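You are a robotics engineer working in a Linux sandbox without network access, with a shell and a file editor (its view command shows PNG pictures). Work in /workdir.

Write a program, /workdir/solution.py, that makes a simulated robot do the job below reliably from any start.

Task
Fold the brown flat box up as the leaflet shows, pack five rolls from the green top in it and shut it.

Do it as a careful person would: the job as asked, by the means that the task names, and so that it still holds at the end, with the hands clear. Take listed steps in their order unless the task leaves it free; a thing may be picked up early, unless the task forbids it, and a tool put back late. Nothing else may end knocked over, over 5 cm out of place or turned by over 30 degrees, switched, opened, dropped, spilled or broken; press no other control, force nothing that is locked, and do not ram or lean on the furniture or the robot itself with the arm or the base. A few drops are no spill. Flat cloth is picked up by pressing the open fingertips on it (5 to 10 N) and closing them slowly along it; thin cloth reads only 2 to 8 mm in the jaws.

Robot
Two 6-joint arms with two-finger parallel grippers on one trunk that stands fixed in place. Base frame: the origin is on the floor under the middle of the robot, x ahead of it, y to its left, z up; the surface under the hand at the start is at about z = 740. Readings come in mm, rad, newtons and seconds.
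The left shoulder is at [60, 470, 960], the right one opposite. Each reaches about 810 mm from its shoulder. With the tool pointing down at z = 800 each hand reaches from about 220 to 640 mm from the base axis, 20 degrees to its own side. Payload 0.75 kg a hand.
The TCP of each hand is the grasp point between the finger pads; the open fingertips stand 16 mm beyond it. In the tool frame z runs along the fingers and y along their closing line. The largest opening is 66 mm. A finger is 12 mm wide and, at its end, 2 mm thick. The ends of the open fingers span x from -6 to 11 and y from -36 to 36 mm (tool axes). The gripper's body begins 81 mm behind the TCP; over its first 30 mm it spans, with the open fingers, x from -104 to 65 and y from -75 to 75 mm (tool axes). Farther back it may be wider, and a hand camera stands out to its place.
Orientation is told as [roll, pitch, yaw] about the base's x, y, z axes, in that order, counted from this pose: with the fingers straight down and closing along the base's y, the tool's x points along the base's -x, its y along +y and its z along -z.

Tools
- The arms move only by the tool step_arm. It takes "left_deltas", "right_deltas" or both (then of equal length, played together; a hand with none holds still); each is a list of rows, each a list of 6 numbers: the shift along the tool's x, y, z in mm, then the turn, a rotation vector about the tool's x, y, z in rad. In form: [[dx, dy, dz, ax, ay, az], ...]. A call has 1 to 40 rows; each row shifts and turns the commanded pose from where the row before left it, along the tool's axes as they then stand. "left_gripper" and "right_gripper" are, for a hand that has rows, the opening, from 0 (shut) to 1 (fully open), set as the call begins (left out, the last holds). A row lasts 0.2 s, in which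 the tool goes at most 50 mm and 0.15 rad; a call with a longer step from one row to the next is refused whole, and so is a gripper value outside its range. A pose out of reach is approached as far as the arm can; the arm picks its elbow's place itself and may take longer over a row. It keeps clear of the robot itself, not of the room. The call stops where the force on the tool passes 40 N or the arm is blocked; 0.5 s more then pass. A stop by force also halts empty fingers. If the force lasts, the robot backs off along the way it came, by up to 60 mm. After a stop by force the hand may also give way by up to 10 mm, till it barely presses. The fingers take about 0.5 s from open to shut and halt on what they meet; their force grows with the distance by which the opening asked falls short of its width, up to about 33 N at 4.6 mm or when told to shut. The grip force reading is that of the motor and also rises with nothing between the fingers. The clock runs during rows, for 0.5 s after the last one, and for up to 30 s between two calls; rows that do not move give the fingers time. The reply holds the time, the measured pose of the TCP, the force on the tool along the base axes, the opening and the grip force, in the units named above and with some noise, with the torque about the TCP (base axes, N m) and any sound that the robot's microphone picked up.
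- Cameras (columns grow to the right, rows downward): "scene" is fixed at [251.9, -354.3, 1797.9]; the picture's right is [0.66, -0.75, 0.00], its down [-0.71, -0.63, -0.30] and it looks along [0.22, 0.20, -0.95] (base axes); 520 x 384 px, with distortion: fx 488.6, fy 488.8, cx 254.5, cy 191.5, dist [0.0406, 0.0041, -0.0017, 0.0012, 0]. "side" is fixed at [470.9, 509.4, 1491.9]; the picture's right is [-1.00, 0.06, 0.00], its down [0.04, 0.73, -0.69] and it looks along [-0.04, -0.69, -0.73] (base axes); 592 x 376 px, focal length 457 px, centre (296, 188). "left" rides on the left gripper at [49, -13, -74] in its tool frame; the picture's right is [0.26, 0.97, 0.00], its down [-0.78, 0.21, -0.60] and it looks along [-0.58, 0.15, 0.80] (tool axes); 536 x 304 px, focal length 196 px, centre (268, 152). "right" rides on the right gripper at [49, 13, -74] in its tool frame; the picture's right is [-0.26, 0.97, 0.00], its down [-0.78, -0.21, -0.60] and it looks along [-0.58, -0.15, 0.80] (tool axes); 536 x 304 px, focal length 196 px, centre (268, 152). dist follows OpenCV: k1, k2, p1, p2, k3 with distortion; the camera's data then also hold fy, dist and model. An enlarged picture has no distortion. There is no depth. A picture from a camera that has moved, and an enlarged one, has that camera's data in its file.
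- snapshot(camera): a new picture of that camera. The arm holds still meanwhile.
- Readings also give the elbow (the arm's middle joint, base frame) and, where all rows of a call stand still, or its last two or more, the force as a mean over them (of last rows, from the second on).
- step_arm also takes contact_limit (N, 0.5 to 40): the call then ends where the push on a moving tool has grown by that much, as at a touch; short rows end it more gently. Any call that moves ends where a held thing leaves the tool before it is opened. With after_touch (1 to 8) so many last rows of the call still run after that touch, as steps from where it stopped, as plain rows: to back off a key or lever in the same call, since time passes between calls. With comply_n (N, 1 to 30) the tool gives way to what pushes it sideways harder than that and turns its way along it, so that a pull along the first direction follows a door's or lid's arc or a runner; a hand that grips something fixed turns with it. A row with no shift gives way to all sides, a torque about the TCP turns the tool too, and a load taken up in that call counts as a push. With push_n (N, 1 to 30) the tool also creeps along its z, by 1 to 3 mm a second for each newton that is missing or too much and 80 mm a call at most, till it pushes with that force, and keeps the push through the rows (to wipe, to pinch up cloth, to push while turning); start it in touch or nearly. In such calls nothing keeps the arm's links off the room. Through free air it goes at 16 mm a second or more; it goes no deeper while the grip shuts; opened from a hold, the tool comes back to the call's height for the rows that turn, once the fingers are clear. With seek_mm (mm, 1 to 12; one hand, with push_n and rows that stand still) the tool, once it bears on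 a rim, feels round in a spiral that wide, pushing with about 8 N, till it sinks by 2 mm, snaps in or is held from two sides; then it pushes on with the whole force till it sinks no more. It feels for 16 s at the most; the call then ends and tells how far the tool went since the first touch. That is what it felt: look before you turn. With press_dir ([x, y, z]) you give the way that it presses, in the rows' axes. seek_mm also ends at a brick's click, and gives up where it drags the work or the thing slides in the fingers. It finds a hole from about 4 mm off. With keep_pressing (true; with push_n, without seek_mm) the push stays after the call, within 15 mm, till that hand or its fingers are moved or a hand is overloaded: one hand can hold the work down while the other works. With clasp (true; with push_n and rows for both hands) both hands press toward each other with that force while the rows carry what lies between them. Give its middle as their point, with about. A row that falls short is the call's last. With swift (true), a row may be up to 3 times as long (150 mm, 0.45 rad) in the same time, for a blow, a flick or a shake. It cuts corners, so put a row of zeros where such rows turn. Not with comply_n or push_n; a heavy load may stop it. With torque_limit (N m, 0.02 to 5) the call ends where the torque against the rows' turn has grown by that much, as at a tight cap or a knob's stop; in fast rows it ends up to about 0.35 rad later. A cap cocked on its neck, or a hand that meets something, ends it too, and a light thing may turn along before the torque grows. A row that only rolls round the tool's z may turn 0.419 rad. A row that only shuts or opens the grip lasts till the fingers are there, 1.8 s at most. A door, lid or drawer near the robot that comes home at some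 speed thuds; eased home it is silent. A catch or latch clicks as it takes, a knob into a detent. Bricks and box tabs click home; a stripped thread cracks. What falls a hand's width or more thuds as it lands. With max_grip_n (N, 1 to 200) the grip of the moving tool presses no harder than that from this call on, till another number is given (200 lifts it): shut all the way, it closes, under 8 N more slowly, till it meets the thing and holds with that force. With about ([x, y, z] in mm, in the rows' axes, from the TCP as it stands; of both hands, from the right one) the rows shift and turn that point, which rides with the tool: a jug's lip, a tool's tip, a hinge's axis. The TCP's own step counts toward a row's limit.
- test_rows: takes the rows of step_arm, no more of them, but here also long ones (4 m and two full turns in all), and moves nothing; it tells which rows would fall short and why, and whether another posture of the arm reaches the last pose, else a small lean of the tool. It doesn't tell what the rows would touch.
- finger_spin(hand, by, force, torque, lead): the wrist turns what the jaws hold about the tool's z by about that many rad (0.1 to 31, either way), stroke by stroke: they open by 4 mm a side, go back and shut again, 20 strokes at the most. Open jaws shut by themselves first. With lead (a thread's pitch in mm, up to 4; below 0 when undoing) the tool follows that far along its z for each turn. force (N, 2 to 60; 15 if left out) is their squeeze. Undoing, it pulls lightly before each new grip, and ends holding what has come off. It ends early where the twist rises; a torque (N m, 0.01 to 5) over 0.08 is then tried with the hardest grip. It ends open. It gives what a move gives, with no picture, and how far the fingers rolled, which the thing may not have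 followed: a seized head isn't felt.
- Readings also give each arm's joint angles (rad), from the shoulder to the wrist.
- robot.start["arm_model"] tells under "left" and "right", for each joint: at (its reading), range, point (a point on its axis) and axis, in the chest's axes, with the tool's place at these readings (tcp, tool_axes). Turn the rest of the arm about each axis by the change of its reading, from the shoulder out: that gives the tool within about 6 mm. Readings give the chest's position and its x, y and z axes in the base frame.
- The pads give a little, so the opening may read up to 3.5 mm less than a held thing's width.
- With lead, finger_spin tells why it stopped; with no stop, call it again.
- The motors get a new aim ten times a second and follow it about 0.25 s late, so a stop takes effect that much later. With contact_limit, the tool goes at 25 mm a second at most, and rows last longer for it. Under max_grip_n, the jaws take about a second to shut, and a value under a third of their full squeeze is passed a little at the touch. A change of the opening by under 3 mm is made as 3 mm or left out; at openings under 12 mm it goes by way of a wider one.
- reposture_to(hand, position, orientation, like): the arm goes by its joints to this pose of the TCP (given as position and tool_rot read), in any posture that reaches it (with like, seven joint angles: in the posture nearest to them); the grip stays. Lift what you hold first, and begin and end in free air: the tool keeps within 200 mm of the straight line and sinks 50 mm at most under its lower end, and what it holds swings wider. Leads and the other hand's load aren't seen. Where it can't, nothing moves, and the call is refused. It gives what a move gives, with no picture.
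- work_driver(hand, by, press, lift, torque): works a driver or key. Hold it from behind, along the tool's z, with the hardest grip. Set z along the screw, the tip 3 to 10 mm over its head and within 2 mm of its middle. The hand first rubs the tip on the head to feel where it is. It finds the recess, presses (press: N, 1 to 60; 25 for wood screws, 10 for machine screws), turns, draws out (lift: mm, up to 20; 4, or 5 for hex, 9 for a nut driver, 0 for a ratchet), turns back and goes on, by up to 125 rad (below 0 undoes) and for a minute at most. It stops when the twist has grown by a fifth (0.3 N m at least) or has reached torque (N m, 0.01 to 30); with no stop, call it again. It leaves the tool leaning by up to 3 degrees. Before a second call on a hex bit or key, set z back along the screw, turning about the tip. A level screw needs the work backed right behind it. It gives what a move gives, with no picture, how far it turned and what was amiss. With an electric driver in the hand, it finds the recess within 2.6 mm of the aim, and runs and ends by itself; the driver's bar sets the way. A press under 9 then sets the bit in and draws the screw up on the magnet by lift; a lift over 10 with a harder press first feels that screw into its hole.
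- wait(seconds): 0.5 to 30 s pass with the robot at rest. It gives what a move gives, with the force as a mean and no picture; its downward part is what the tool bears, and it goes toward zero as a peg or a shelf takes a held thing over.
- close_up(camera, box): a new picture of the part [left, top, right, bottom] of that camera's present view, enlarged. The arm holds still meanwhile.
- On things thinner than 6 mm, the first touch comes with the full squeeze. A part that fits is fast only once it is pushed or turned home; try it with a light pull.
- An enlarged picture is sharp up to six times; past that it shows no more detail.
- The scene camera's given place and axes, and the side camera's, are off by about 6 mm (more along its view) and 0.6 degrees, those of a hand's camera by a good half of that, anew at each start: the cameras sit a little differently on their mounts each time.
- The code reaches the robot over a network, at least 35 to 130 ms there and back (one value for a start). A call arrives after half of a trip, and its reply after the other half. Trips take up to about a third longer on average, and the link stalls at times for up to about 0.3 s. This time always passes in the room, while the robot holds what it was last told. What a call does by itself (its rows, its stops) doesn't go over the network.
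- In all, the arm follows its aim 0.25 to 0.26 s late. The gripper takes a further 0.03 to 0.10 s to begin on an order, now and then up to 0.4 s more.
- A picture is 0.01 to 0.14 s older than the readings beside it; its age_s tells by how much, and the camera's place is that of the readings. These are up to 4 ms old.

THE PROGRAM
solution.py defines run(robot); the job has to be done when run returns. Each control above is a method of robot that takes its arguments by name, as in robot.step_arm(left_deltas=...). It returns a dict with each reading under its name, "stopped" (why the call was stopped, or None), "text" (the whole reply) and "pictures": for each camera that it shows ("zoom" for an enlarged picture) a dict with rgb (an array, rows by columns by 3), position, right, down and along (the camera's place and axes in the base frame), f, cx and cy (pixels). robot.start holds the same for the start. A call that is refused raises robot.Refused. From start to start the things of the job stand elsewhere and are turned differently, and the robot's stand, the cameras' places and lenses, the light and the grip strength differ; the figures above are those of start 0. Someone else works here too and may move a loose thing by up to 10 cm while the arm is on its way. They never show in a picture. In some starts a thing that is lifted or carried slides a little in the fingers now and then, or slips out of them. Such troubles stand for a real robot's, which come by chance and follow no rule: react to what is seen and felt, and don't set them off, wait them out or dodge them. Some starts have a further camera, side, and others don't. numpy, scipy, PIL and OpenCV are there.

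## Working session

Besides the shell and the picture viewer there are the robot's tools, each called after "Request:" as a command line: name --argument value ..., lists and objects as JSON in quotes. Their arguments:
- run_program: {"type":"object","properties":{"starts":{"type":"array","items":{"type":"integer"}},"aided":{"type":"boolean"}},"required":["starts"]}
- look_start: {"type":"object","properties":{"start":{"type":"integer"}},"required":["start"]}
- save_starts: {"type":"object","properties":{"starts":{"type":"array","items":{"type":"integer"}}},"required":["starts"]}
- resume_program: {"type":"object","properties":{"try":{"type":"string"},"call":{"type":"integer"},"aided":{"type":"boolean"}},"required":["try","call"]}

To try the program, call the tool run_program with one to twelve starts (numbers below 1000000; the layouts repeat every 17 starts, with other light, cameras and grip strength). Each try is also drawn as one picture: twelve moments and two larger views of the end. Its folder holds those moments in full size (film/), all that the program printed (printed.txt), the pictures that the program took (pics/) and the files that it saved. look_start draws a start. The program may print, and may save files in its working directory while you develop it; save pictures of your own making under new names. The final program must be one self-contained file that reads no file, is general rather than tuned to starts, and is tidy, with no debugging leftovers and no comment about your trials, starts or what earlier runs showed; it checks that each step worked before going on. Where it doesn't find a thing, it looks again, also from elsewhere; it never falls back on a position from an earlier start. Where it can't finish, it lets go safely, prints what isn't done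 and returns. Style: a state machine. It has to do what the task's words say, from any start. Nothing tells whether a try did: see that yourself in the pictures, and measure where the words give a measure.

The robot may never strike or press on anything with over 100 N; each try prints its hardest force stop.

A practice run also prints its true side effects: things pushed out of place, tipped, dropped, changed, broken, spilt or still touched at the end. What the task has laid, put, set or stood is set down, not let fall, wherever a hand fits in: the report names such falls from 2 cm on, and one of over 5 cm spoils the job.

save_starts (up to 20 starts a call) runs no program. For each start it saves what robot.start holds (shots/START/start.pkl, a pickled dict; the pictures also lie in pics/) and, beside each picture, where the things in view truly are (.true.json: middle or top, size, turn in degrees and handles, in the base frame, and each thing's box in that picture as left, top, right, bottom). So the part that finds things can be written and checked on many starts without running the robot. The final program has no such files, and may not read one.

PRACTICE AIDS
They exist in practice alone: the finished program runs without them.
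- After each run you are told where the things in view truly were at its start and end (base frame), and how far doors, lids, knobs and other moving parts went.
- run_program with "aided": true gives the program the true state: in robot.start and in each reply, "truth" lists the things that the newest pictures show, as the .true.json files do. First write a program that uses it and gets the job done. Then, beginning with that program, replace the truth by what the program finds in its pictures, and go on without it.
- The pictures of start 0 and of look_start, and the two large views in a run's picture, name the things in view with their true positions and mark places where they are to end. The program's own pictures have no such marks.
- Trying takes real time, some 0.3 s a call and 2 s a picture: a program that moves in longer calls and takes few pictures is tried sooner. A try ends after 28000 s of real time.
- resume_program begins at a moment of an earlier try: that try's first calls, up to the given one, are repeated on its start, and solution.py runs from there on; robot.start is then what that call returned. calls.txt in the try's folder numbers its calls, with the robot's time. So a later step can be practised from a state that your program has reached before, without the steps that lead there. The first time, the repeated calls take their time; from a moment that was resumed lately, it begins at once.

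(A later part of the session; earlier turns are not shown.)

```bash
cd /workdir; cat src/5_moves.py; sed -n 1,330p src/6_job.py
```

```text
# ----------------------------------------------------------------------------------------------------------- moves

PRESSED = -0.5
MOST_ROLL = 47
PAD_SLOPE = 5.0
BACK_SLOPE = 24.7
FLAP_ALONG = {"near side": 0, "far side": -45, "near wing": -227, "far wing": -245, "tuck": 0, "rim": 0}


def up(mm):
    return shift(0, 0, mm)


def span(length, pin, fold, roll):
    """With the inner fingertip `pin` before the crease: the opening at which the outer finger meets the flap, and
    how far up its pad the flap's edge is."""
    over = length * sin(fold - roll) - pin * sin(roll) - HALF * cos(roll)
    if fold - roll > 90 - PAD_SLOPE:
        return (pin * sin(fold) + HALF + HALF * cos(fold)) / sin(fold - roll), over
    reach = (length * cos(fold) + pin) * cos(roll) + (length * sin(fold) - HALF) * sin(roll)
    return reach + HALF * sin(fold - roll) - sin(PAD_SLOPE) * over, over


def rest_after(fold):
    """Where a crease springs back to from a fold."""
    return max(0.59 * (fold - 15), 0.0)


class FlapPass:
    """One pass of one hand over a flap: the inner finger pins the card, the outer one rolls the flap up and over."""

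    def __init__(self, across, name):
        self.across, self.hand, self.name = across, across.hand, name
        self.length = FLAP_LENGTH[name]
        self.start = max(self.hand.world.fold(name), 0.0)
        extent = span(self.length, 0, self.start, 0)[0]
        self.pin = min(61 - extent, 12 if self.start < 8 else 0.8 * self.length)
        self.width = min(extent + self.pin + 5, OPEN)
        self.roll = np.interp(self.start, (6, 10, 30), (-2.4, -1.5, 1))

    def over(self, height=None):
        if height is None:
            height = max(self.length * sin(self.start) + 14, 30)
        return self.across.inner(vec(-self.pin, 0, height), self.roll, self.width)

    def lean(self):
        """The lean along the crease that keeps the wrist from lying straight as the hand rolls."""
        def bend(lean):
            poses = (self.across.inner(vec(-20, 0, 30), roll, 2, lean) for roll in range(25, 53, 7))
            return min(0.4, *(0 if (q := joints_for(self.hand.name, pose)) is None else q[4] for pose in poses))
        return max((0, 10, -10), key=lambda lean: bend(lean) - abs(lean) * 1e-3)

    def land(self):
        hand, share = self.hand, np.interp(self.start, (6, 10, 30), (0.25, 0.45, 0.5))
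        hand.move([self.over()], settle=1)
        hand.move([self.over(5)], step=15, settle=2, tolerance=0.8)
        hand.send(hand.plan([self.over(0)], 4, 0.1)
                  + hand.plan([self.over(PRESSED)], 0.3, 0.1, 14, -self.across.side * self.width * share))

    def fold(self, last):
        """Folds the flap toward `last` as far as this hold allows; gives how far that is."""
        hand, across, length, start = self.hand, self.across, self.length, self.start
        side, lean = across.side, self.lean()
        outward = unit((across.frame[:3, 3] - SHOULDER[hand.name])[:2]) @ across.frame[:2, 0]
        press = np.interp(outward, (-0.7, 0, 0.7), (12, 15, 19))
        tip, pin, pull, first = self.pin, self.pin, 0.0, []
        if start < 38:
            hand.set_width(self.width - 14, rows=1, grip=8)
            tip, pin, pull = -across.inner_tip()[0], hand.width + 0.5 - span(length, 0, start, 0)[0], 3.0
            first = hand.plan([across.inner(vec(-tip - pull, 0, PRESSED), self.roll, hand.width)], 2, 0.025,
                              press, -side * hand.width / 4)
        over = span(length, pin, start, 0)[1]
        most = next((roll for roll in range(MOST_ROLL, 20, -3)
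                     if spare_reach(hand.name, across.inner(vec(-tip - 6, 0, 0), roll, 15, lean)) > 12), 20)
        rolls = np.linspace(0, most, 48)
        folds = [a + min(math.degrees(math.asin(min((over + pin * sin(a) + HALF * cos(a)) / length, 1))), 80)
                 for a in rolls]
        end = last if folds[-1] - most > 43 else min(folds[-1], last)
        pad = most + PAD_SLOPE
        while span(length, pin, end, most)[0] < 3 or (
                end > 140 and (length * cos(end) + pin) * cos(pad) + (length * sin(end) - HALF) * sin(pad) < 0):
            end -= 1

        def at(fold):
            roll = np.interp(fold, folds, rolls)
            width = span(length, pin, fold, roll)[0]
            point = vec(-tip - pull * (1 + min((fold - start) / 40, 1)), 0, PRESSED)
            return across.inner(point, roll, width, lean * np.clip((roll - 12) / 20, 0, 1)), width

        stops = np.linspace(start, end, math.ceil((end - start) / 22) + 1)
        for a, b in zip(stops, stops[1:]):
            width, press = at(b)[1], max(press - max(hand.force - 30, 0) - 1.5 * (a > 60), 6)
            path = hand.plan([at(fold)[0] for fold in np.linspace(a, b, 4)[1:]], 4, 0.035 if a < 25 else 0.06,
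                             press, -side * width / 2)
            try:
                hand.send(first + path, max(width - (6 if b < 100 else 1.5), 0), 9 if b < 70 else 13)
            except Setback:
                end = (a + b) / 2
                break
            first = []
        tip, pull = -across.inner_tip()[0], 0.0
        hand.push([at(end)[0]], press=4, at=-side * hand.width / 2)
        back = max(rest_after(end), start) - 6
        for fold in np.linspace(end, back, math.ceil((end - back) / 24) + 1)[1:]:
            pose, width = at(fold)
            hand.push([pose], width + 1, FULL_GRIP, step=8, twist=0.1, press=3, at=-side * width / 2)
        hand.send(hand.plan([up(3) @ pose], 2, 0.1) + hand.plan([up(length + 14) @ pose], 25, 0.1))
        return end


FINGERTIP = np.array([(x, y, 0) for x in (-4.65, 4.65) for y in (0, 3.1)])


def ear_pose(hand, name, fold, width=20.0, gap=0.0):
    """One fingertip low on the outer face of an ear that stands at this fold, leaning away from the other hand."""
    s, e = (1 if "far" in name else -1), (1 if "front" in name else -1)
    box, ear = hand.world.box(), panel_frames({PANELS[name][0]: 77, name: fold})[name]
    point, normal = apply(ear, vec(118.5 * s, 126 * e, -HALF)), -ear[:3, 2]
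    lean = turn_deg(EY, s * np.interp(fold, (20, 70, 140), (5, 0, -16)))
    pose = within_reach(hand.name, box @ about(point, lean) @ pointing(point, -90 * e, 24, 180), 19)
    if pose is None:
        raise Setback(f"the {name} is out of reach")
    clear = (-(FINGERTIP * (1, -s * e, 1)) @ (inverse(box) @ pose)[:3, :3].T @ normal).max()
    aside = box[:3, :3] @ (normal * clear + s * gap * EX)
    return frame(pos=aside) @ pose @ shift(0, s * e * width / 2, 0)


def ear_view(name):
    """Where a hand looks at an ear from, in the box's frame."""
    s, e = (1 if "far" in name else -1), (1 if "front" in name else -1)
    return pointing(vec(50 * s - 20, 125 * e, 100), -75 * e, 10)


def lip_point(front, lip, r, off=0.0):
    """A point on the outer face of the rim and inner wall, r from the rim's crease (the front crease's frame)."""
    return (WALL * xz(front) + RIM * xz(front + min(0.75 * lip, 90)) + (r - RIM) * xz(front + lip)
            + (HALF + off) * xz(front + lip - 90))


def front_folds(front, lip):
    rim = min(0.75 * lip, 82)
    return {"front": front, "rim": rim, "inner": lip - rim}


def side_pose(box, name, r, fold, out=0.0, lift=0.0):
    """The right hand astride a side wall, r from its crease, leaning to the back."""
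    s = 1 if "far" in name else -1
    tip = vec(s * (106.5 + r * cos(fold) + out), -25, r * sin(fold) + lift)
    return box @ about(tip, turn_deg(EY, s * (90 - fold))) @ pointing(tip, 90, 25, 180)


def paddle(across, back, lid, at=134.0, width=OPEN):
    """The back of the inner finger under the lid, `at` from its crease."""
    roll = -45
    end = WALL * xz(back) + LID * xz(back + lid) + HALF * xz(back + lid - 90)
    tip = end - (LID - at) * xz(max(back + lid, 90 + BACK_SLOPE + roll))
    return across.inner(tip + 3.1 * xz(roll) * np.clip((160 - back - lid) / 50, 0, 1), roll, width)


def poke(across, y, z, roll=-50):
    """Shut fingertips that come from before the front wall, at a point of the box's middle plane."""
    return across.inner(vec(y - 81.6, 0, z - HALF) + 3.1 * xz(roll), roll, 0)


def tuck_face(rise, fold, r, off=0.0):
    """y and z of a point on the tuck flap's outer face, with the lid risen by an angle from shut."""
    way = rise - fold
    return (vec(-81.6 + LID * cos(rise), 54.2 + LID * sin(rise)) + r * vec(cos(way), sin(way))
            + (HALF + off) * vec(-sin(way), cos(way)))


def roll_hold(hand, point, tilt, others, floor=TABLE_Z, fits=None):
    """The pose in which a hand, so much tilted, has a roll with its fingers clear of the other rolls, or None."""
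    if np.linalg.norm(point - SHOULDER[hand][:2]) > 600 + HAND * sin(tilt):
        return None
    outward = bearing(point - SHOULDER[hand][:2])
    for toward in outward + np.array(sorted(range(-85, 91, 5), key=abs)):
        pose = pointing(vec(*point, floor + 13), toward, tilt) @ shift(0, 0, 6)
        fingers = apply(pose, [(TIP[0], side * 39, 8) for side in (1, -1)])[:, :2]
        if (all(np.linalg.norm(fingers - other, axis=1).min() > ROLL_RADIUS + 15 for other in others)
                and (fits is None or fits(pose)) and all(is_handy(hand, up(z) @ pose) for z in (0, 65))):
            return pose
    return None


def clear_of_walls(box, pose):
    """Whether the open fingers stay off the walls of the box as the tool comes straight down to a pose."""
    fingers = apply(inverse(box) @ pose, [finger_section(side, 62, back) for side in (1, -1) for back in (0, 25, 48)])
    return (np.abs(fingers[..., 0]) < 106).all() and (np.abs(fingers[..., 1] + 2.5) < 75).all()
# ------------------------------------------------------------------------------------------------------------- job

PARKED = {"left": frame(DOWN, (300, 430, 1000)), "right": frame(DOWN, (300, -600, 1000))}
SIDES_PLACE = on_table(420, -255)
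FOLDING_PLACE = on_table(395, -85)
ROLL_AREA = (220, -260), (700, 340)
ROLL_SEATS = ((48, -43), (-48, -43), (48, 37), (-48, 37), (0, -3))
EARS = {end: [f"{side} {end} ear" for side in ("near", "far")] for end in ("back", "front")}
EAR_SWEEP = 168
LID_FLAPS = {"near wing": (85, 165), "far wing": (85, 165), "tuck": (55, 125)}
LOCKED = {**front_folds(90, 180), "near side": 89, "far side": 89, "near front ear": 90, "far front ear": 90}
FRONT_OPTIONS = [front_folds(front, lip) for front in range(0, 93, 6) for lip in range(0, 121, 8)]
FRONT_OPTIONS += [front_folds(90, 180)]
LID_OPTIONS = [{"back": back, "lid": lid} for back in range(0, 91, 6) for lid in range(0, 97, 6)]


def options_for(name):
    return [{name: fold} for fold in range(0, 101, 3)]


class Job:
    """The state machine. Each state does one step, checks it and gives the next state."""

    def __init__(self, robot):
        self.robot, self.world = robot, World()
        self.left, self.right = (Hand(name, robot, self.world) for name in ("left", "right"))
        self.left.other, self.right.other = self.right, self.left
        self.scene = View("scene", robot.start["pictures"]["scene"])
        self.rolls, self.green, self.packed = [], None, []
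        self.pinning = None

    # ---- looking

    def park(self, *hands):
        for hand in hands or (self.left, self.right):
            if apart(hand.goal, PARKED[hand.name])[0] > 20:
                hand.travel(PARKED[hand.name], OPEN, above=230)

    def scene_view(self, points=None):
        """A picture from the scene camera, enlarged to the part that holds the points if there are any."""
        if points is None:
            picture = self.robot.snapshot(camera="scene")["pictures"]["scene"]
        else:
            self.scene.pose = self.world.camera(self.scene)
            at = self.scene.project(points)
            part = np.clip([*at.min(0), *at.max(0)], 0, [*self.scene.size] * 2)
            picture = self.robot.close_up(camera="scene", box=[int(v) for v in part])["pictures"]["zoom"]
        view = View("scene", picture)
        view.pose = self.world.camera(view)
        return view

    def locate(self, yaws):
        """Finds the box anywhere in the scene camera's picture."""
        self.park()
        view = self.scene_view()
        near = self.world.x[:2] if self.world.x[:2].any() else vec(450, -200)
        place, quality = find_box(view, self.world.folds(), near, yaws)
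        if quality < 0.3:
            raise Setback("the box is not in the picture")
        for index, (value, sigma) in enumerate(zip(place, (20, 20, 0.06))):
            self.world.reset(index, value, sigma)
        self.world.see(view)

    def observe(self, hand, options=(), slack=4.0):
        """Looks at the box with a hand's camera; it may have slid by about `slack` since the last look."""
        self.world.loosen(slack, slack / 4)
        view = hand.look()
        if not (self.world.see(view, options) or self.world.see(view, options, reach=40)):
            raise Setback("the box does not look as expected")
        return view

    def look_from(self, hand, pose, options=(), slack=4.0, above=110):
        pose = within_reach(hand.name, pose)
        if pose is None:
            raise Setback("the box is out of reach")
        hand.travel(pose, OPEN, above)
        return self.observe(hand, options, slack)

    def calibrate(self, hand, centre, views):
        """Looks at the box in several postures, which tells how far off the arm's joints read."""
        for offset, toward, tilt, spin in views:
            tip = apply(self.world.box(), centre) + offset
            back = unit((SHOULDER[hand.name] - tip) * (1, 1, 0))
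            while spare_reach(hand.name, pointing(tip, toward, tilt, spin)) < 20:
                tip = tip + 10 * back
            self.look_from(hand, pointing(tip, toward, tilt, spin), slack=0.3)

    def list_rolls(self):
        """Finds the rolls on the green top and maps where the top is free."""
        self.park()
        grid = level_grid(*ROLL_AREA, 5, TABLE_Z)
        views = [self.scene_view(grid[::10, ::10].reshape(-1, 3))]
        self.left.travel(pointing(vec(500, 230, TABLE_Z + 220)), OPEN)
        views.append(self.left.look())
        self.rolls, green = [], np.zeros(grid.shape[:2], bool)
        for view in views:
            if len(self.rolls) + len(self.packed) < ROLLS:
                self.rolls += [roll for roll in find_rolls(view, *ROLL_AREA) if not self.in_box(roll)
                               and all(np.linalg.norm(roll - other) > 45 for other in self.rolls)]
            card, seen = view.from_above(view.card, grid)
            green |= (card < -0.3) & seen
        for roll in self.rolls:
            green |= np.linalg.norm(grid[..., :2] - roll, axis=2) < ROLL_RADIUS + 14
        green = cv2.morphologyEx(green.astype(np.uint8), cv2.MORPH_CLOSE, np.ones((3, 3), np.uint8))
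        margin = 5 * cv2.distanceTransform(green, cv2.DIST_L2, 5)
        self.green = [grid[margin > least][:, :2] for least in (ROLL_RADIUS + 10, ROLL_RADIUS - 2)]

    def rolls_in_box(self):
        view = self.look_from(self.left, self.world.box() @ pointing(vec(-40, 85, 125), -70, 5))
        middle = self.world.x[:2]
        return [roll for roll in find_rolls(view, middle - 110, middle + 110, TABLE_Z + CARD, 1.0)
                if self.in_box(roll)]

    def in_box(self, point):
        return (np.abs(apply(inverse(self.world.box()), vec(*point, 0))[:2]) < (106, 81)).all()

    # ---- holding and shifting the box

    def pin(self, hand):
        """Holds the base down with a hand's open fingertips, leaning away from the other hand."""
        if self.pinning is hand:
            return
        self.unpin()
        end = -1 if hand is self.right else 1

        def pose(height):
            return self.world.box() @ pointing(vec(0, 68 * end, height + 2.3), -90 * end, 28, 180)

        hand.other.travel(self.world.box() @ pointing(vec(0, -200 * end, 110), 90 * end, 20))
        hand.travel(pose(90), 46, settle=1, tolerance=3)
        hand.move([pose(10)], step=25, settle=1)
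        self.pinning = hand
        hand.send(hand.plan([pose(2)], 4, 0.1) + hand.plan([pose(1)], 0.3, 0.1, 22))

    def unpin(self):
        hand, self.pinning = self.pinning, None
        if hand:
            start = hand.goal
            hand.send(hand.plan([up(5) @ start], 2, 0.1) + hand.plan([up(95) @ start], 30, 0.1))

    def drag_blank(self):
        """Shifts and turns the flat blank, with the fingertips pressed on it, until its near side lies handy."""
        hand = self.right
        for _ in range(4):
            turned = on_table(*self.world.x[:2], np.clip(self.world.x[2], -0.15, 0.5))
            nearest = apply(turned, np.vstack(list(CORNERS.values())))[:, 0].min()
            by = max(266 - apply(turned, vec(-160, 0, 0))[0], min(200 - nearest, 0))
            askew = apart(turned, self.world.box())[1] > 9
            if -30 < by < 10 and not askew:
                return

            def pose(height, k=0.0):
                held = pointing(vec(0, -230 if askew else -40, height))
                return between(self.world.box(), shift(by, 0, 0) @ turned, k) @ held

            self.look_from(hand, pose(70))
            hand.move([pose(10)], step=20)
            hand.send(hand.plan([pose(2)], 4, 0.1) + hand.plan([pose(1)], 0.5, 0.1, 10)
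                      + hand.plan([pose(1, k) for k in (0.3, 0.6, 1)], 12, 0.05, 10)
                      + hand.plan([pose(5, 1)], 2, 0.1) + hand.plan([pose(70, 1)], 30, 0.1))
            self.locate(self.world.x[2] + np.radians(np.arange(-60, 61, 4)))

    def bring(self, goal, mm=14, degrees=4):
        """Slides the box by its near side wall until it stands at the goal."""
        hand = self.right
        for _ in range(3):
            distance, angle = apart(self.world.box(), goal)
            if distance < mm and angle < degrees:
                return
            self.unpin()
            self.park(self.left)
            across, fold = Across(hand, "near side"), max(self.world.fold("near side"), 84)

            def pose(width, lift=0.0):
                return up(lift) @ across.middle(36 * xz(fold) - HALF * EZ, fold - 90, width)

            hand.travel(pose(40, 45), 40)
            self.observe(hand)
            hand.move([pose(40)], step=15, settle=1)
            hand.push([pose(2)], 0)
            start = self.world.box()
            path = [between(start, goal, k) @ inverse(start) @ pose(2, 1.5) for k in np.linspace(0, 1, 6)]
            hand.push(path + [up(-1.5) @ path[-1]], step=20, twist=0.06)
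            self.world.moved_to(goal)
            hand.set_width(40, rows=1)
            hand.move([pose(40, 70)])
            self.observe(hand, slack=8)
        raise Setback("the box does not come to its place")

    def hold_front(self, along, lean):
        """Takes the locked front wall in the left hand's jaws."""
        hand = self.left
        across = Across(hand, "front", along, lean)
        hand.travel(across.middle(vec(-3.5, 0, 75), 0, 36), 36)
        self.observe(hand)
        hand.move([across.middle(vec(-3.5, 0, 14), 0, 36)], step=15, settle=1)
        hand.set_width(0)
        if not 5 < hand.width < 14:
            raise Setback("the front wall is not in the jaws")

    def let_front_go(self):
        self.left.set_width(34)
        self.left.move([up(65) @ self.left.goal])

    # ---- folding

    def fold_flap(self, name, enough, last):
        """Folds a flap over with the right hand, pass by pass, until it stays up by itself."""
        hand, reached = self.right, 0.0
        for _ in range(8):
            across = Across(hand, name, FLAP_ALONG[name])
            self.look_from(hand, across.inner(vec(-45, 0, 110), 0, OPEN) @ shift(80, 0, 0), options_for(name), 10)
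            if self.world.fold(name) >= enough - (6 if reached > last - 5 else 0):
                return
            work = FlapPass(across, name)
            hand.move([work.over(70), work.over()], work.width)
            self.observe(hand, slack=0.5)
            work = FlapPass(across, name)
            work.land()
            reached = work.fold(last)
            self.world.expect({name: max(rest_after(reached), work.start)}, 10)
            self.world.expect({ear: self.world.fold(ear) for ear in carried_by([name]) - {name}}, 1.5)
        raise Setback(f"the {name} does not stay up")

    def sweep_ear(self, hand, name):
        """Turns an ear in, far past its place. The finger pushes low, so that the side wall doesn't give instead."""
        def pose(fold):
            return ear_pose(hand, name, fold)

        astride = ear_pose(hand, name, 0, OPEN, 32)
        hand.travel(up(65) @ astride, OPEN)
        self.observe(hand, slack=1)
        hand.move([up(10) @ ear_pose(hand, name, 0, OPEN, 32)], step=20, settle=1, tolerance=2)
        hand.push([ear_pose(hand, name, 0, gap=6)], 20, step=4, settle=1)
        for folds in np.split(np.linspace(0, EAR_SWEEP, 18), 6):
            hand.push([pose(fold) for fold in folds], step=6)
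        hand.push([pose(EAR_SWEEP + 6)], step=8)
        hand.push([pose(fold) for fold in np.linspace(EAR_SWEEP, 75, 6)] + [up(75) @ pose(75)], step=15)
        self.world.expect({name: 85, PANELS[name][0]: 72}, 6)

    def turn_ears_in(self, hand, end):
        self.bring(FOLDING_PLACE, 20, 6)
        self.pin(hand.other)
        for name in EARS[end]:
            for _ in range(3):
                if self.world.fold(name) > 72:
                    break
                self.sweep_ear(hand, name)
                self.look_from(hand, self.world.box() @ ear_view(name), options_for(name))
            else:
                raise Setback(f"the {name} does not stay in")

    def look_at_front(self):
        """Gives the folds of the front wall and of its lip, the rim with the inner wall."""
        across = Across(self.left, "front")
        self.look_from(self.left, across.outer(vec(75, 0, 120), -5) @ shift(45, 0, 0), FRONT_OPTIONS)
        return max(self.world.fold("front"), 0), max(self.world.fold("rim") + self.world.fold("inner"), 0)

    def lift_front(self, front, lip):
        """Goes under the raised lip and carries the front wall upright."""
        hand = self.left
        across = Across(hand, "front")

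        def outer(point):
            return across.outer(point, -35)

        depth = min((lip_point(front, lip, 57.5)[2] - 2) / sin(50), 32)
        path = [lip_point(front + b, l, 57.5) - depth * xz(max(front + b + l, 50)) for b, l in ((0, lip), (0, 35), (5, 50))]
        hand.travel(outer(path[0] + vec(45, 0, 25)), OPEN)
        hand.move([outer(path[0] + vec(20, 0, 1)), outer(path[0] + vec(4, 0, 0))], step=10, settle=1)
        rise = ((10, 45, 20), (20, 42, 14), (35, 38, 14), (50, 36, 14), (65, 36, 14), (80, 36, 14), (94, 36, 14))
        path += [lip_point(*stage) for stage in rise if stage[0] > front + 5]
        hand.push([outer(point) for point in path], step=5)
        back = lip_point(70, 30, 14), lip_point(50, 25, 14), lip_point(45, 22, 14, 25), lip_point(45, 22, 70, 45)
        hand.push([outer(point) for point in back], step=10)
        self.world.expect(front_folds(40, 24), 10)
        self.world.expect({name: self.world.fold(name) - 5 for name in ("near side", "far side")}, 6)

    def hold_side(self, name, press=0):
        """Takes a side wall in the right hand's jaws and holds it a little past upright."""
        hand, box = self.right, self.world.box()
        hand.move([up(max(TABLE_Z + 90 - hand.goal[2, 3], 0)) @ hand.goal, side_pose(box, name, 30, 90, 9, 45)],
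                  48, FULL_GRIP, step=25)
        hand.move([side_pose(box, name, 30, 90, 9)], step=15, settle=1)
        hand.push([side_pose(box, name, 30, 90, 4)] + [side_pose(box, name, 30, 94)] * 2, 0)
        if press:
            hand.push([side_pose(box, name, 29.5, 94)], step=0.2, press=press)

    def let_side_go(self, name):
        hand, box = self.right, self.world.box()
        hand.push([side_pose(box, name, 30, 92)])
        hand.set_width(30, rows=1)
        hand.move([side_pose(box, name, 30, 90, 0, 50)])

    def roll_lip_over(self, lip):
        """Pushes the front wall up against the ears, sets the sides upright and squeezes the lip down inside."""
        hand = self.left
        across = Across(hand, "front", -35, -10)

        def pose(point, roll, width):
            return across.inner(point + 3 * xz(roll), roll, width)

        def fold_to(stages, width):
            hand.push([pose(lip_point(b, l, 33), roll, width) for b, l, roll in stages], width,
                      step=4, settle=1, tolerance=2)

        hand.travel(pose(vec(140, 0, 45), -42, 4), 4, above=150)
        self.unpin()
        self.hold_side("near side", press=7)
        hand.move([pose(vec(122, 0, 22), -42, 4)], step=15, settle=1)
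        hand.push([pose(vec(90, 0, 24), -42, 4), pose(lip_point(30, lip, 33), -42, 4)], step=6)
        fold_to(((45, lip, -44), (65, max(lip, 25), -42), (85, max(lip, 30), -36)), 4)
        fold_to(((92, max(lip, 40), -32), (92, max(lip, 60), -30)), 50)
        fold_to(((92, 82, -28),), 50)
        self.let_side_go("near side")
        self.hold_side("far side")
        self.let_side_go("far side")
        self.world.expect({**LOCKED, **front_folds(90, 82)}, 3)
        self.observe(self.right)
        for fold, roll, r, press in ((92, -25, 38, 4), (112, -20, 40, 6), (130, -12, 43, 7), (145, -5, 47, 7),
                                     (156, 0, 51, 7), (168, 2, 52, 5), (180, 2, 52, 4)):
            point = lip_point(90, fold, r) + 3 * xz(roll) * np.clip((150 - fold) / 40, 0, 1)
            width = (HALF - point[0]) / cos(roll)
            hand.push([across.inner(point, roll, width)], width if fold < 180 else 0, FULL_GRIP, step=4, twist=0.06,
                      press=press, at=-across.side * width / 2 * (fold < 150))
        self.world.expect(LOCKED, 2)

    def click_tabs(self, along):
        """Squeezes the two front walls together and rocks them until the tabs have clicked into the base."""
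        hand = self.left
```

```bash
cd /workdir; sed -n 330,700p src/6_job.py; cat src/dev.py
```

```text
        hand = self.left
        across = Across(hand, "front", along, -22)

        def pose(width, height, roll):
            return across.middle(vec(-3.5, 0, height), roll, width)

        if hand.clicks < 2:
            hand.set_width(36, grip=FULL_GRIP)
            hand.move([pose(36, 22, -6)], step=15, settle=1)
            hand.set_width(0, rows=3)
        for roll in (0, 5, 10, 15, 18):
            if hand.clicks < 2:
                hand.push([pose(10, 22, roll)], twist=0.03, press=6)
        hand.push([pose(10, 22, 0)], press=2)
        hand.set_width(40)
        hand.move([pose(40, 80, 0)])

    def check_front(self):
        front, lip = self.look_at_front()
        if front < 84 or lip < 150:
            raise Setback("the front wall has not locked")
        self.world.expect(LOCKED, 1)

    # ---- rolls

    def hold_for(self, hand, point, tilt, others):
        """The pose in which a hand has a roll at a point of the top or of the box, or None."""
        if not self.in_box(point):
            return roll_hold(hand.name, point, tilt, others)
        return roll_hold(hand.name, point, tilt, others, TABLE_Z + CARD,
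                         lambda pose: clear_of_walls(self.world.box(), pose))

    def plan_carry(self, hand, roll, spots, others):
        """The least tilted poses in which to take a roll and to put it on the first of the spots within reach."""
        for tilt in range(0, 41, 4):
            take = self.hold_for(hand, roll, tilt, others)
            for spot in () if take is None else spots:
                put = self.hold_for(hand, spot, tilt, others)
                if put is not None:
                    return take, put, spot
        raise Setback("a roll cannot be carried to its place")

    def carry(self, hand, roll, spots, others, lift):
        """Takes a roll, lifts it by so much and sets it down on one of the spots; gives that spot."""
        for _ in range(4):
            aimed, take = roll, self.plan_carry(hand, roll, spots, others)[0]
            hand.travel(up(55 if self.in_box(roll) else 45) @ take, OPEN, above=100)
            seen = [found for found in find_rolls(hand.look(), aimed - 110, aimed + 110, take[2, 3] - 23, 1.0)
                    if all(np.linalg.norm(found - other) > 25 for other in others)]
            if not seen:
                raise Setback("a roll is not where it was")
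            roll = min(seen, key=lambda found: np.linalg.norm(found - aimed))
            if np.linalg.norm(roll - aimed) < 20:
                break
        take, put, spot = self.plan_carry(hand, roll, spots, others)
        hand.move([up(22) @ take], settle=1, tolerance=2)
        hand.move([take], step=15, settle=1)
        hand.set_width(0)
        if not 48 < hand.width < 57:
            raise Setback("the roll is not in the jaws")
        hand.taken_at = take
        hand.travel(up(lift) @ put, above=lift + 23, settle=1, tolerance=2)
        self.set_down(hand, put)
        return spot

    @staticmethod
    def set_down(hand, pose):
        hand.move([up(1) @ pose], step=15, settle=1)
        hand.taken_at, held = None, hand.width > 46
        hand.set_width(60, rows=1)
        hand.move([up(70) @ pose])
        if not held:
            raise Setback("the roll has slipped from the jaws")

    def shift_roll(self, hand, index, allowed, cost):
        """Carries a roll low over the top to the best of the allowed spots that is free."""
        others = self.rolls[:index] + self.rolls[index + 1:]
        spots = [spot for area in self.green for spot in sorted(filter(allowed, area), key=cost)
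                 if all(np.linalg.norm(spot - other) > 63 for other in others)]
        self.rolls[index] = self.carry(hand, self.rolls[index], spots, others, 27)

    @staticmethod
    def is_aside(point, margin=0):
        return (point - margin > (270, 165)).all() and np.linalg.norm(point - SHOULDER["left"][:2]) + margin < 650

    def put_rolls_aside(self):
        """Brings all rolls on the top to the left, off the place where the box is folded and near the left hand."""
        for index in sorted(range(len(self.rolls)), key=lambda i: -self.rolls[i][1]):
            if self.is_aside(self.rolls[index]):
                continue
            left, right = (np.linalg.norm(self.rolls[index] - SHOULDER[name][:2]) for name in ("left", "right"))
            if left > max(right, 680):
                self.park(self.left)
                self.shift_roll(self.right, index, lambda spot: spot[0] > 330,
                                lambda spot: np.linalg.norm(spot - (380, -10)))
                self.park(self.right)
            self.shift_roll(self.left, index, lambda spot: self.is_aside(spot, 12),
                            lambda spot: 5 * abs(spot[1] - 210) + spot[0])

    # ---- states

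    def survey(self):
        self.locate(np.radians(np.arange(-180, 180, 4)))
        self.calibrate(self.right, vec(0, -70, 0), (((-60, -50, 115), 80, 0, 0), ((-20, 70, 95), 110, 20, -90),
                                                    ((-100, 40, 95), -140, 18, -130)))
        self.park(self.right)
        self.calibrate(self.left, vec(0, 150, 0), (((-20, 90, 115), -80, 20, 0), ((-90, 70, 95), -60, 15, -45),
                                                   ((20, 70, 90), -70, 35, 50)))
        return "clear"

    def clear(self):
        for _ in range(3):
            self.list_rolls()
            if len(self.rolls) < ROLLS:
                raise Setback(f"only {len(self.rolls)} rolls are to be seen")
            if all(self.is_aside(roll) for roll in self.rolls):
                return "near_side"
            self.put_rolls_aside()
        raise Setback("the rolls do not stay aside")

    def near_side(self):
        self.park(self.left)
        if self.world.fold("near side") < 30:
            self.drag_blank()
        self.fold_flap("near side", 78, 148)
        return "far_side"

    def far_side(self):
        self.bring(SIDES_PLACE)
        self.fold_flap("far side", 78, 148)
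        return "lip"

    def lip(self):
        self.bring(SIDES_PLACE, 35, 12)
        self.fold_flap("rim", 20, 64)
        return "back_ears"

    def back_ears(self):
        self.turn_ears_in(self.right, "back")
        return "front_ears"

    def front_ears(self):
        self.turn_ears_in(self.left, "front")
        return "front_wall"

    def front_wall(self):
        self.bring(FOLDING_PLACE, 30, 10)
        self.pin(self.right)
        for _ in range(4):
            front, lip = self.look_at_front()
            if front > 26:
                return "lock"
            self.lift_front(front, max(lip, 15))
        raise Setback("the front wall does not stay up")

    def lock(self):
        lip = self.world.fold("rim") + self.world.fold("inner")
        if lip < 150:
            self.left.clicks = 0
            self.roll_lip_over(lip)
            self.click_tabs(-40)
        self.unpin()
        self.check_front()
        for along in (40, -40):
            if self.left.clicks < 2:
                self.park(self.right)
                self.hold_front(along, -22)
                self.click_tabs(along)
                self.check_front()
        return "lid_flaps"

    def lid_flaps(self):
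        self.park(self.left)
        for name, (enough, last) in LID_FLAPS.items():
            if self.world.fold(name) < enough:
                self.bring(on_table(418, -110), 60 if name != "near wing" or self.world.x[0] > 408 else 8, 10)
                self.fold_flap(name, enough, last)
        return "to_rolls"

    def to_rolls(self):
        self.bring(FOLDING_PLACE, 50, 10)
        self.right.travel(self.world.box() @ pointing(vec(0, -220, 110), 90, 20), OPEN)
        self.hold_front(-40, -22)
        start, held = self.world.box(), self.left.goal
        goal = on_table(395, min(60, *(roll[1] - 148 for roll in self.rolls)))
        self.left.push([up(1) @ between(start, goal, k) @ inverse(start) @ held for k in (0.3, 0.6, 1)],
                       step=15, settle=1)
        self.world.moved_to(goal)
        self.let_front_go()
        return "back_wall"

    def back_wall(self):
        for _ in range(3):
            if self.look_at_lid()[0] > 15:
                self.park(self.right)
                return "pack"
            self.crease_back()
        raise Setback("the lid does not stay off the top")

    def crease_back(self):
        """Tips the empty box forward, goes under the lid and raises it once, so that it stays off the top."""
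        left, right = self.left, self.right
        self.hold_front(0, 0)
        across, box, held = Across(right, "back"), self.world.box(), left.goal
        right.travel(across.inner(vec(250, 0, 40), -45, 20), 20, above=150)

        def tipped(angle):
            return box @ about(vec(0, 83, 0), turn_deg(-EX, angle)) @ inverse(box) @ held

        left.push([tipped(angle) for angle in (5, 10, 17)], twist=0.06)
        right.push([paddle(across, back, lid, width=20) for back, lid in ((14, 0), (20, 2), (25, 4))], step=16)
        left.push([tipped(angle) for angle in (12, 6, 0)], twist=0.06, press=3)
        rise = (33, 7), (42, 9), (52, 11), (62, 12), (72, 12), (80, 12)
        right.push([paddle(across, back, lid, width=20) for back, lid in rise], step=14)
        right.push([paddle(across, back, lid, width=20) for back, lid in rise[-2::-1] + ((22, 3), (12, 0))]
                   + [across.inner(vec(260, 0, 45), -45, 20)], step=20)
        self.let_front_go()
        self.world.expect({"back": 24, "lid": 0}, 8)

    def look_at_lid(self):
        """Gives the folds of the back wall and of the lid."""
        self.look_from(self.right, self.world.box() @ pointing(vec(-150, -170, 200), 20, 5), LID_OPTIONS, above=200)
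        return self.world.fold("back"), self.world.fold("lid")

    def pack(self):
        for _ in range(ROLLS + 3):
            inside = self.rolls_in_box()
            seats = {seat: apply(self.world.box(), vec(*seat, 0))[:2] for seat in ROLL_SEATS}
            self.packed = [seat for seat in self.packed if any(np.linalg.norm(seats[seat] - roll) < 14 for roll in inside)]
            if len(self.packed) == ROLLS:
                return "shut"
            strays = [roll for roll in inside if all(np.linalg.norm(seats[seat] - roll) >= 14 for seat in self.packed)]
            if not (strays or self.rolls):
                self.list_rolls()
            if not (strays or self.rolls):
                raise Setback("a roll is missing")
            seat = next(seat for seat in ROLL_SEATS if seat not in self.packed)
            roll = strays[0] if strays else self.rolls.pop(0)
            others = [other for other in inside + self.rolls if other is not roll]
            self.carry(self.left, roll, [seats[seat]], others, 24 if strays else 62)
            self.packed.append(seat)
        raise Setback("the rolls do not stay in their places")

    def shut(self):
        left, right = self.left, self.right
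        low = np.dot(self.look_at_lid(), (1, 0.7)) - 9
        front, back = Across(left, "front"), Across(right, "back")
        self.look_from(left, poke(front, 125, 80, -35))
        left.move([poke(front, 100, 42), poke(front, 83, 42)], 0, step=12, settle=1)
        right.travel(back.inner(vec(260, 0, 45), -45, 20), 20, above=200)
        right.move([paddle(back, low, 0, width=20)], step=16)
        rise = [stage for stage in ((25, 4), (33, 7), (42, 9), (52, 11), (62, 12), (72, 12), (82, 12), (90, 13))
                if stage[0] > low + 5]
        right.push([paddle(back, *stage, width=np.interp(stage[0], (25, 55), (20, OPEN))) for stage in rise], OPEN,
                   step=14)
        for stages in (((22, 122), (29, 100), (35, 76)), ((40, 58), (46, 53)), ((54, 47), (60, 49)), ((66, 48),)):
            right.push([paddle(back, 90, lid, at) for lid, at in stages], step=8, settle=1)
        tuck = self.world.fold("tuck")
        left.move([poke(front, 115, 50), poke(front, 115, 105), poke(front, *tuck_face(24, tuck, 32, 10))],
                  step=15, settle=1)
        for folds in ((tuck, 80, 95), (112,)):
            left.push([poke(front, *tuck_face(24, fold, 32)) for fold in folds], step=6, settle=1)
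        for rise, fold, r in ((20, 110, 30), (16, 107, 28), (12, 103, 23)):
            right.push([paddle(back, 90, 90 - rise, 48)], step=2, settle=1, press=3, at=-back.side * OPEN / 2)
            left.push([poke(front, *tuck_face(rise, fold, r))], step=4)
        left.move([poke(front, 100, 68), poke(front, 130, 100)], step=15)
        for lid, press in ((84, 5), (89, 8)):
            right.push([paddle(back, 90, lid, 48)], step=2, press=press, at=-back.side * OPEN / 2)
        off = paddle(back, 90, 86, 48)
        right.send(right.plan([off], 1, 0.1) + right.plan([off @ shift(0, 0, -70)], 20, 0.1))
        self.world.expect({"back": 89, "lid": 88, "tuck": 91, "near wing": 90, "far wing": 90,
                           "near back ear": 90, "far back ear": 90}, 2)
        return "check"

    def check(self):
        hand = self.left

        def pose(height):
            return self.world.box() @ pointing(vec(0, 55, height), 0, 0, 90)

        self.park(self.right)
        for _ in range(3):
            self.look_from(hand, self.world.box() @ pointing(vec(-30, 150, 110), -70, 10), LID_OPTIONS)
            gap = 180 - self.world.fold("back") - self.world.fold("lid")
            if gap > 12:
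                break
            if gap < 1.5:
                self.park()
                return "done"
            hand.travel(pose(100), 50)
            hand.move([pose(90)], step=10, settle=1)
            hand.push([pose(60), pose(56)], step=4, press=10)
            hand.send(hand.plan([pose(60)], 2, 0.1) + hand.plan([pose(110)], 25, 0.1))
        raise Setback("the lid does not stay shut")

    def let_go(self):
        """Sets down what is carried, opens both hands and lifts them clear."""
        self.pinning = None
        for hand in (self.left, self.right):
            hand.drop_plans()
            back, hand.taken_at = hand.taken_at, None
            if back is not None and hand.width > 46:
                hand.travel(up(30) @ back, above=90)
                self.set_down(hand, back)
            elif hand.pose[2, 3] < TABLE_Z + 130:
                hand.set_width(min(max(hand.width + 12, 30), OPEN), grip=FULL_GRIP)
                hand.move([hand.pose @ shift(0, 0, -75)], step=15)

    def recover(self, unsure):
        """Lets go, finds the box again and measures the folds that were being worked on."""
        self.let_go()
        self.locate(self.world.x[2] + np.radians(np.arange(-45, 46, 3)))
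        if unsure:
            view = self.scene_view(apply(self.world.box(), level_grid((-190, -360), (191, 221), 20, 40).reshape(-1, 3)))
            for options in unsure:
                self.world.see(view, options, reach=24)


Step = collections.namedtuple("Step", "words retry unsure")
STEPS = {
    "survey": Step("finding the box", "survey", []),
    "clear": Step("putting the rolls aside", "clear", []),
    "near_side": Step("folding up the near side", "near_side", [options_for("near side")]),
    "far_side": Step("folding up the far side", "far_side", [options_for("far side")]),
    "lip": Step("creasing the front wall's lip", "lip", [FRONT_OPTIONS]),
    "back_ears": Step("turning in the back ears", "back_ears", [options_for(ear) for ear in EARS["back"]]),
    "front_ears": Step("turning in the front ears", "front_ears", [options_for(ear) for ear in EARS["front"]]),
    "front_wall": Step("folding up the front wall", "front_wall", [FRONT_OPTIONS]),
    "lock": Step("locking the front wall", "front_wall", [FRONT_OPTIONS]),
    "lid_flaps": Step("folding the lid's flaps", "lid_flaps", [options_for(flap) for flap in LID_FLAPS]),
    "to_rolls": Step("bringing the box to the rolls", "to_rolls", []),
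    "back_wall": Step("creasing the back wall", "back_wall", [LID_OPTIONS]),
    "pack": Step("packing the rolls", "pack", []),
    "shut": Step("shutting the lid", "shut", [LID_OPTIONS, options_for("tuck")]),
    "check": Step("pressing the lid home", "shut", [LID_OPTIONS, options_for("tuck")]),
}
TRIES = 6


def run(robot, job=None, state="survey"):
    job = job or Job(robot)
    setbacks, failed = collections.Counter(), None
    while state != "done" and max(setbacks.values(), default=0) < TRIES:
        try:
            if failed:
                job.recover(STEPS[failed].unsure)
            failed = None
            state = getattr(job, state)()
        except (Setback, robot.Refused) as trouble:
            failed = failed or state
            print(f"Setback in {STEPS[failed].words}: {trouble}")
            setbacks[failed] += 1
            state = STEPS[failed].retry
    if state == "done":
        print("The box is folded, packed with five rolls and shut.")
        return
    with contextlib.suppress(Setback, robot.Refused):
        job.let_go()
        job.park()
    print("Not done:", ", ".join(step.words for step in list(STEPS.values())[list(STEPS).index(state):]))
# ================= DEV HOOKS =================
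import sys,pickle,base64,zlib,time,traceback,copy
np.set_printoptions(linewidth=200,suppress=True,precision=1)
SHORT={'right side':'near side','left side':'far side','right front ear':'near front ear','left front ear':'far front ear','right back ear':'near back ear','left back ear':'far back ear','front wall':'front','wall top':'rim','inner wall':'inner','back wall':'back','lid':'lid','lid flap':'tuck','right lid wing':'near wing','left lid wing':'far wing'}
def truth(reply):
    out={}
    for t in reply.get('truth',None) or []:
        n=t['name']
        if n=='brown flat box': out['box']=(*t['centre'],(t['yaw']+360)%360-180,t['tilt'])
        elif 'now' in t and n.startswith('brown'): out[SHORT.get(n[15:],n[15:])]=t['now']
        elif n=='roll': out.setdefault('rolls',[]).append((*t['centre'],t.get('tilt',0)))
    return out
def brief(n): return ''.join(w[0] for w in n.split()).upper() if ' ' in n else n
LOGF=open('log.txt','w'); LOOKF=open('looks.pkl','wb'); MARKS={}; G={}
def log(*a): print(*a,file=LOGF); LOGF.flush()
def where():
    f=sys._getframe(2); names=[]
    while f and len(names)<2:
        n=f.f_code.co_name
        if n not in ('send','push','move','settle','set_width','travel','g','dev_send','look','observe','look_from','dev_see','wrapped','<lambda>','scene_view'): names.append(f'{n}:{f.f_lineno}')
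        f=f.f_back
    return names[0]
def tline(tr):
    b=tr.get('box')
    return ' '.join(f'{brief(k)}={v:.0f}' for k,v in sorted(tr.items()) if k not in('box','rolls') and abs(v)>0.6)+(f' box {b[0]:.0f} {b[1]:.0f} {b[3]:.0f}'+(f' UP {b[2]:.0f} {b[4]}' if b[2]>742 or b[4]>1 else '') if b else '')
class Counted:
    def __init__(self,robot,n=0): self._r=robot; self.n=n; self.start=robot.start; self.Refused=robot.Refused; self.last=robot.start; self.picture=None
    def __getattr__(self,k):
        f=getattr(self._r,k)
        def g(**kw):
            self.n+=1
            r=self.last=f(**kw)
            if 'left_ft_force' in r:
                if r['stopped']: log('   stop; forces before',G.get('F'),'after',r['left_ft_force'],r['right_ft_force'])
                G['F']=r['left_ft_force'],r['right_ft_force']
            if k in('snapshot','close_up'): self.picture=list(r['pictures'].values())[0]
            if k=='step_arm':
                name='left' if 'left_deltas' in kw else 'right'; job=G['job']; hand=getattr(job,name)
                q=joints_for(name,pose_read(r,name),hand.aim); q=hand.q if q is None else q
                B=inverse(job.world.box()); T=B@job.world.tool(name,q); w=r[name+'_width']
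                tip=apply(T,TIP); miss=tip-apply(B@hand.goal,TIP); F=B[:3,:3]@np.array(r[name+'_ft_force'])
                f0=lambda v:','.join(f'{x:.0f}' for x in v)
                extra=' '.join(f'[{kk[:60]}: {str(v)[:75]}]' for kk,v in r.items() if (kk not in self.start and kk!='truth' and 'joints allow' not in kk and 'mean force' not in kk and 'stops so far' not in kk and 'stopped in' not in kk) or (kk=='stopped' and v))
                log(f"{self.n} {r['t']:.0f}s {where()} {name[0].upper()}{len(kw[name+'_deltas'])} tip {f0(tip)} miss {f0(miss)} w{w:.0f} g{r[name+'_grasp_force']:.0f} F{f0(F)} |",tline(truth(r)),extra)
            return r
        return g
_see=World.see
def dev_see(self,view,options=(),reach=12):
    R=G['robot']; tr=truth(R.last); before=dict(x=self.x.copy(),cov=self.cov.copy()); t0=time.time()
    ok=_see(self,view,options,reach); f=self.folds(); b=tr.get('box')
    p={k:(cv2.imencode('.png',np.ascontiguousarray(v[:,:,::-1]))[1] if k=='rgb' else v) for k,v in R.picture.items()}
    pickle.dump(dict(n=R.n,where=where(),name=view.name,picture=p,hidden=np.packbits(view.hidden),joints=view.joints,mount=getattr(view,'mount',None),options=list(options),reach=reach,truth=tr,ok=ok,after=self.x.copy(),**before),LOOKF); LOOKF.flush()
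    errs=' '.join(f'{brief(k)}={f[k]:.0f}/{tr[k]:.0f}' for k in HINGES if k in tr and (abs(f[k]-tr[k])>3 or (options and k in options[0]))) if tr else ' '.join(f'{brief(k)}={v:.0f}' for k,v in f.items() if abs(v)>0.6)
    log(f"{R.n} SEE {view.name} {where()} {'ok' if ok else 'FAIL'} clash {outline_clash(view,self.box_in(view),panel_frames(f)):.2f} {time.time()-t0:.1f}s box",
        f'{self.x[0]:.0f} {self.x[1]:.0f} {math.degrees(self.x[2]):.1f}', 'err',vec(self.x[0]-b[0],self.x[1]-b[1],math.degrees(self.x[2])-b[3]) if b else '',errs)
    if OPTS.get('truth') and tr:
        bad={k:tr[k] for k in HINGES if k in tr and abs(f[k]-tr[k])>5}
        if bad or not ok:
            self.x,self.cov=before['x'],before['cov']
            self.expect({k:tr[k] for k in HINGES if k in tr and (abs(tr[k]-self.fold(k))>2 or k in bad)},1.0)
            if b and not ok and view.name!='scene':
                for i,(v,s) in enumerate(((b[0],3),(b[1],3),(math.radians(b[3]),0.02))): self.reset(i,v,s)
            ok2=_see(self,view,(),reach); log('    truth used',list(bad),ok2); ok=ok2 or bool(b)
    return ok
World.see=dev_see
def snapshot_job(job):
    d={k:v for k,v in job.__dict__.items() if k not in('robot','world','left','right','scene','pinning')}
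    hands={h.name:{k:v for k,v in h.__dict__.items() if k not in('robot','world','other')} for h in (job.left,job.right)}
    scene={k:v for k,v in job.scene.__dict__.items() if not(isinstance(v,np.ndarray) and v.size>100)}
    return copy.deepcopy(dict(job=d,hands=hands,world=job.world.__dict__,scene=scene,pinning=job.pinning.name if job.pinning else None))
def restore_job(m,robot):
    job=Job.__new__(Job); job.__dict__.update(m['job']); job.robot=robot; job.world=World(); job.world.__dict__.update(m['world'])
    for n,d in m['hands'].items():
        h=Hand.__new__(Hand); h.__dict__.update(d); h.robot,h.world=robot,job.world; h.__dict__.setdefault("taken_at",None); setattr(job,n,h)
    job.left.other,job.right.other=job.right,job.left
    job.scene=View.__new__(View); job.scene.__dict__.update(m['scene']); job.pinning=getattr(job,m['pinning']) if m['pinning'] else None
    return job
def fingerprint(r):
    if 'right_position' in r: return np.array([*r['left_position'],*r['right_position'],r['t']])
    p=list(r['pictures'].values())[0]; return np.array([*p['position'],p['f'],p['cx'],p['cy'],p['rgb'].mean()])
def mismatch(m,r):
    if 'right_position' in r: return sum(np.abs(m['hands'][h]['reading'][:3,3]-r[h+'_position']).sum() for h in SHOULDER)
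    return np.abs(m['print']-fingerprint(r)).sum()
def mark(label,state=None):
    key=f"{label}.{G['robot'].n}"; MARKS[key]=dict(snapshot_job(G['job']),call=G['robot'].n,state=state or label,print=fingerprint(G['robot'].last))
    pickle.dump(MARKS,open('marks.pkl','wb')); log('=== MARK',key,f"real {time.time()-G['t0']:.0f}")
class Enough(Exception): pass
def wrap_state(name):
    f=getattr(Job,name)
    def wrapped(self):
        mark(name)
        if name==OPTS.get('stop'): raise Enough()
        try: return f(self)
        except (Setback,G['robot'].Refused) as e:
            log('!!! SETBACK',name,e,' <- '.join(f'{x.name}:{x.lineno}' for x in traceback.extract_tb(e.__traceback__)[:0:-1]))
            G['setbacks']=G.get('setbacks',0)+1
            if G['setbacks']>int(OPTS.get('setbacks',99)): raise Enough()
            raise
    setattr(Job,name,wrapped)
def shot(name,centre=(0,0,30),half=190):
    job=G['job']; job.scene_view(apply(job.world.box(),[np.array(centre)+half*vec(np.cos(a),np.sin(a),0) for a in np.arange(0,6.28,0.5)]))
    cv2.imwrite(name+'.png',G['robot'].picture['rgb'][:,:,::-1]); log('SHOT',name,tline(truth(G['robot'].last)),np.round(truth(G['robot'].last).get('rolls',[])).tolist())
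real_run=run
def run(robot):
    G['t0']=time.time()
    for n in STEPS: wrap_state(n)
    if STATE and robot.start.get("t",1)>0:
        m=min(pickle.loads(zlib.decompress(base64.b64decode(STATE))),key=lambda m:mismatch(m,robot.start)); R=G['robot']=Counted(robot,m['call']); job=restore_job(m,R); state=OPTS.get('state',m['state'])
    else:
        R=G['robot']=Counted(robot); job=Job(R); state='survey'
    G['job']=job; log('start keys',list(robot.start)[:5])
    try:
        if 'experiment' in globals(): experiment(job)
        else: real_run(R,job,state)
    except Enough: pass
    except Exception: log(traceback.format_exc()[-700:]); print(traceback.format_exc()[-300:])
    shot('end'); log('END real',round(time.time()-G['t0']),'offsets',*(np.degrees(job.world.x[s]) for s in JOINT_OFFSET.values()))
    print('calls',R.n,'setbacks',G.get('setbacks',0)); print(' '*2600)
```

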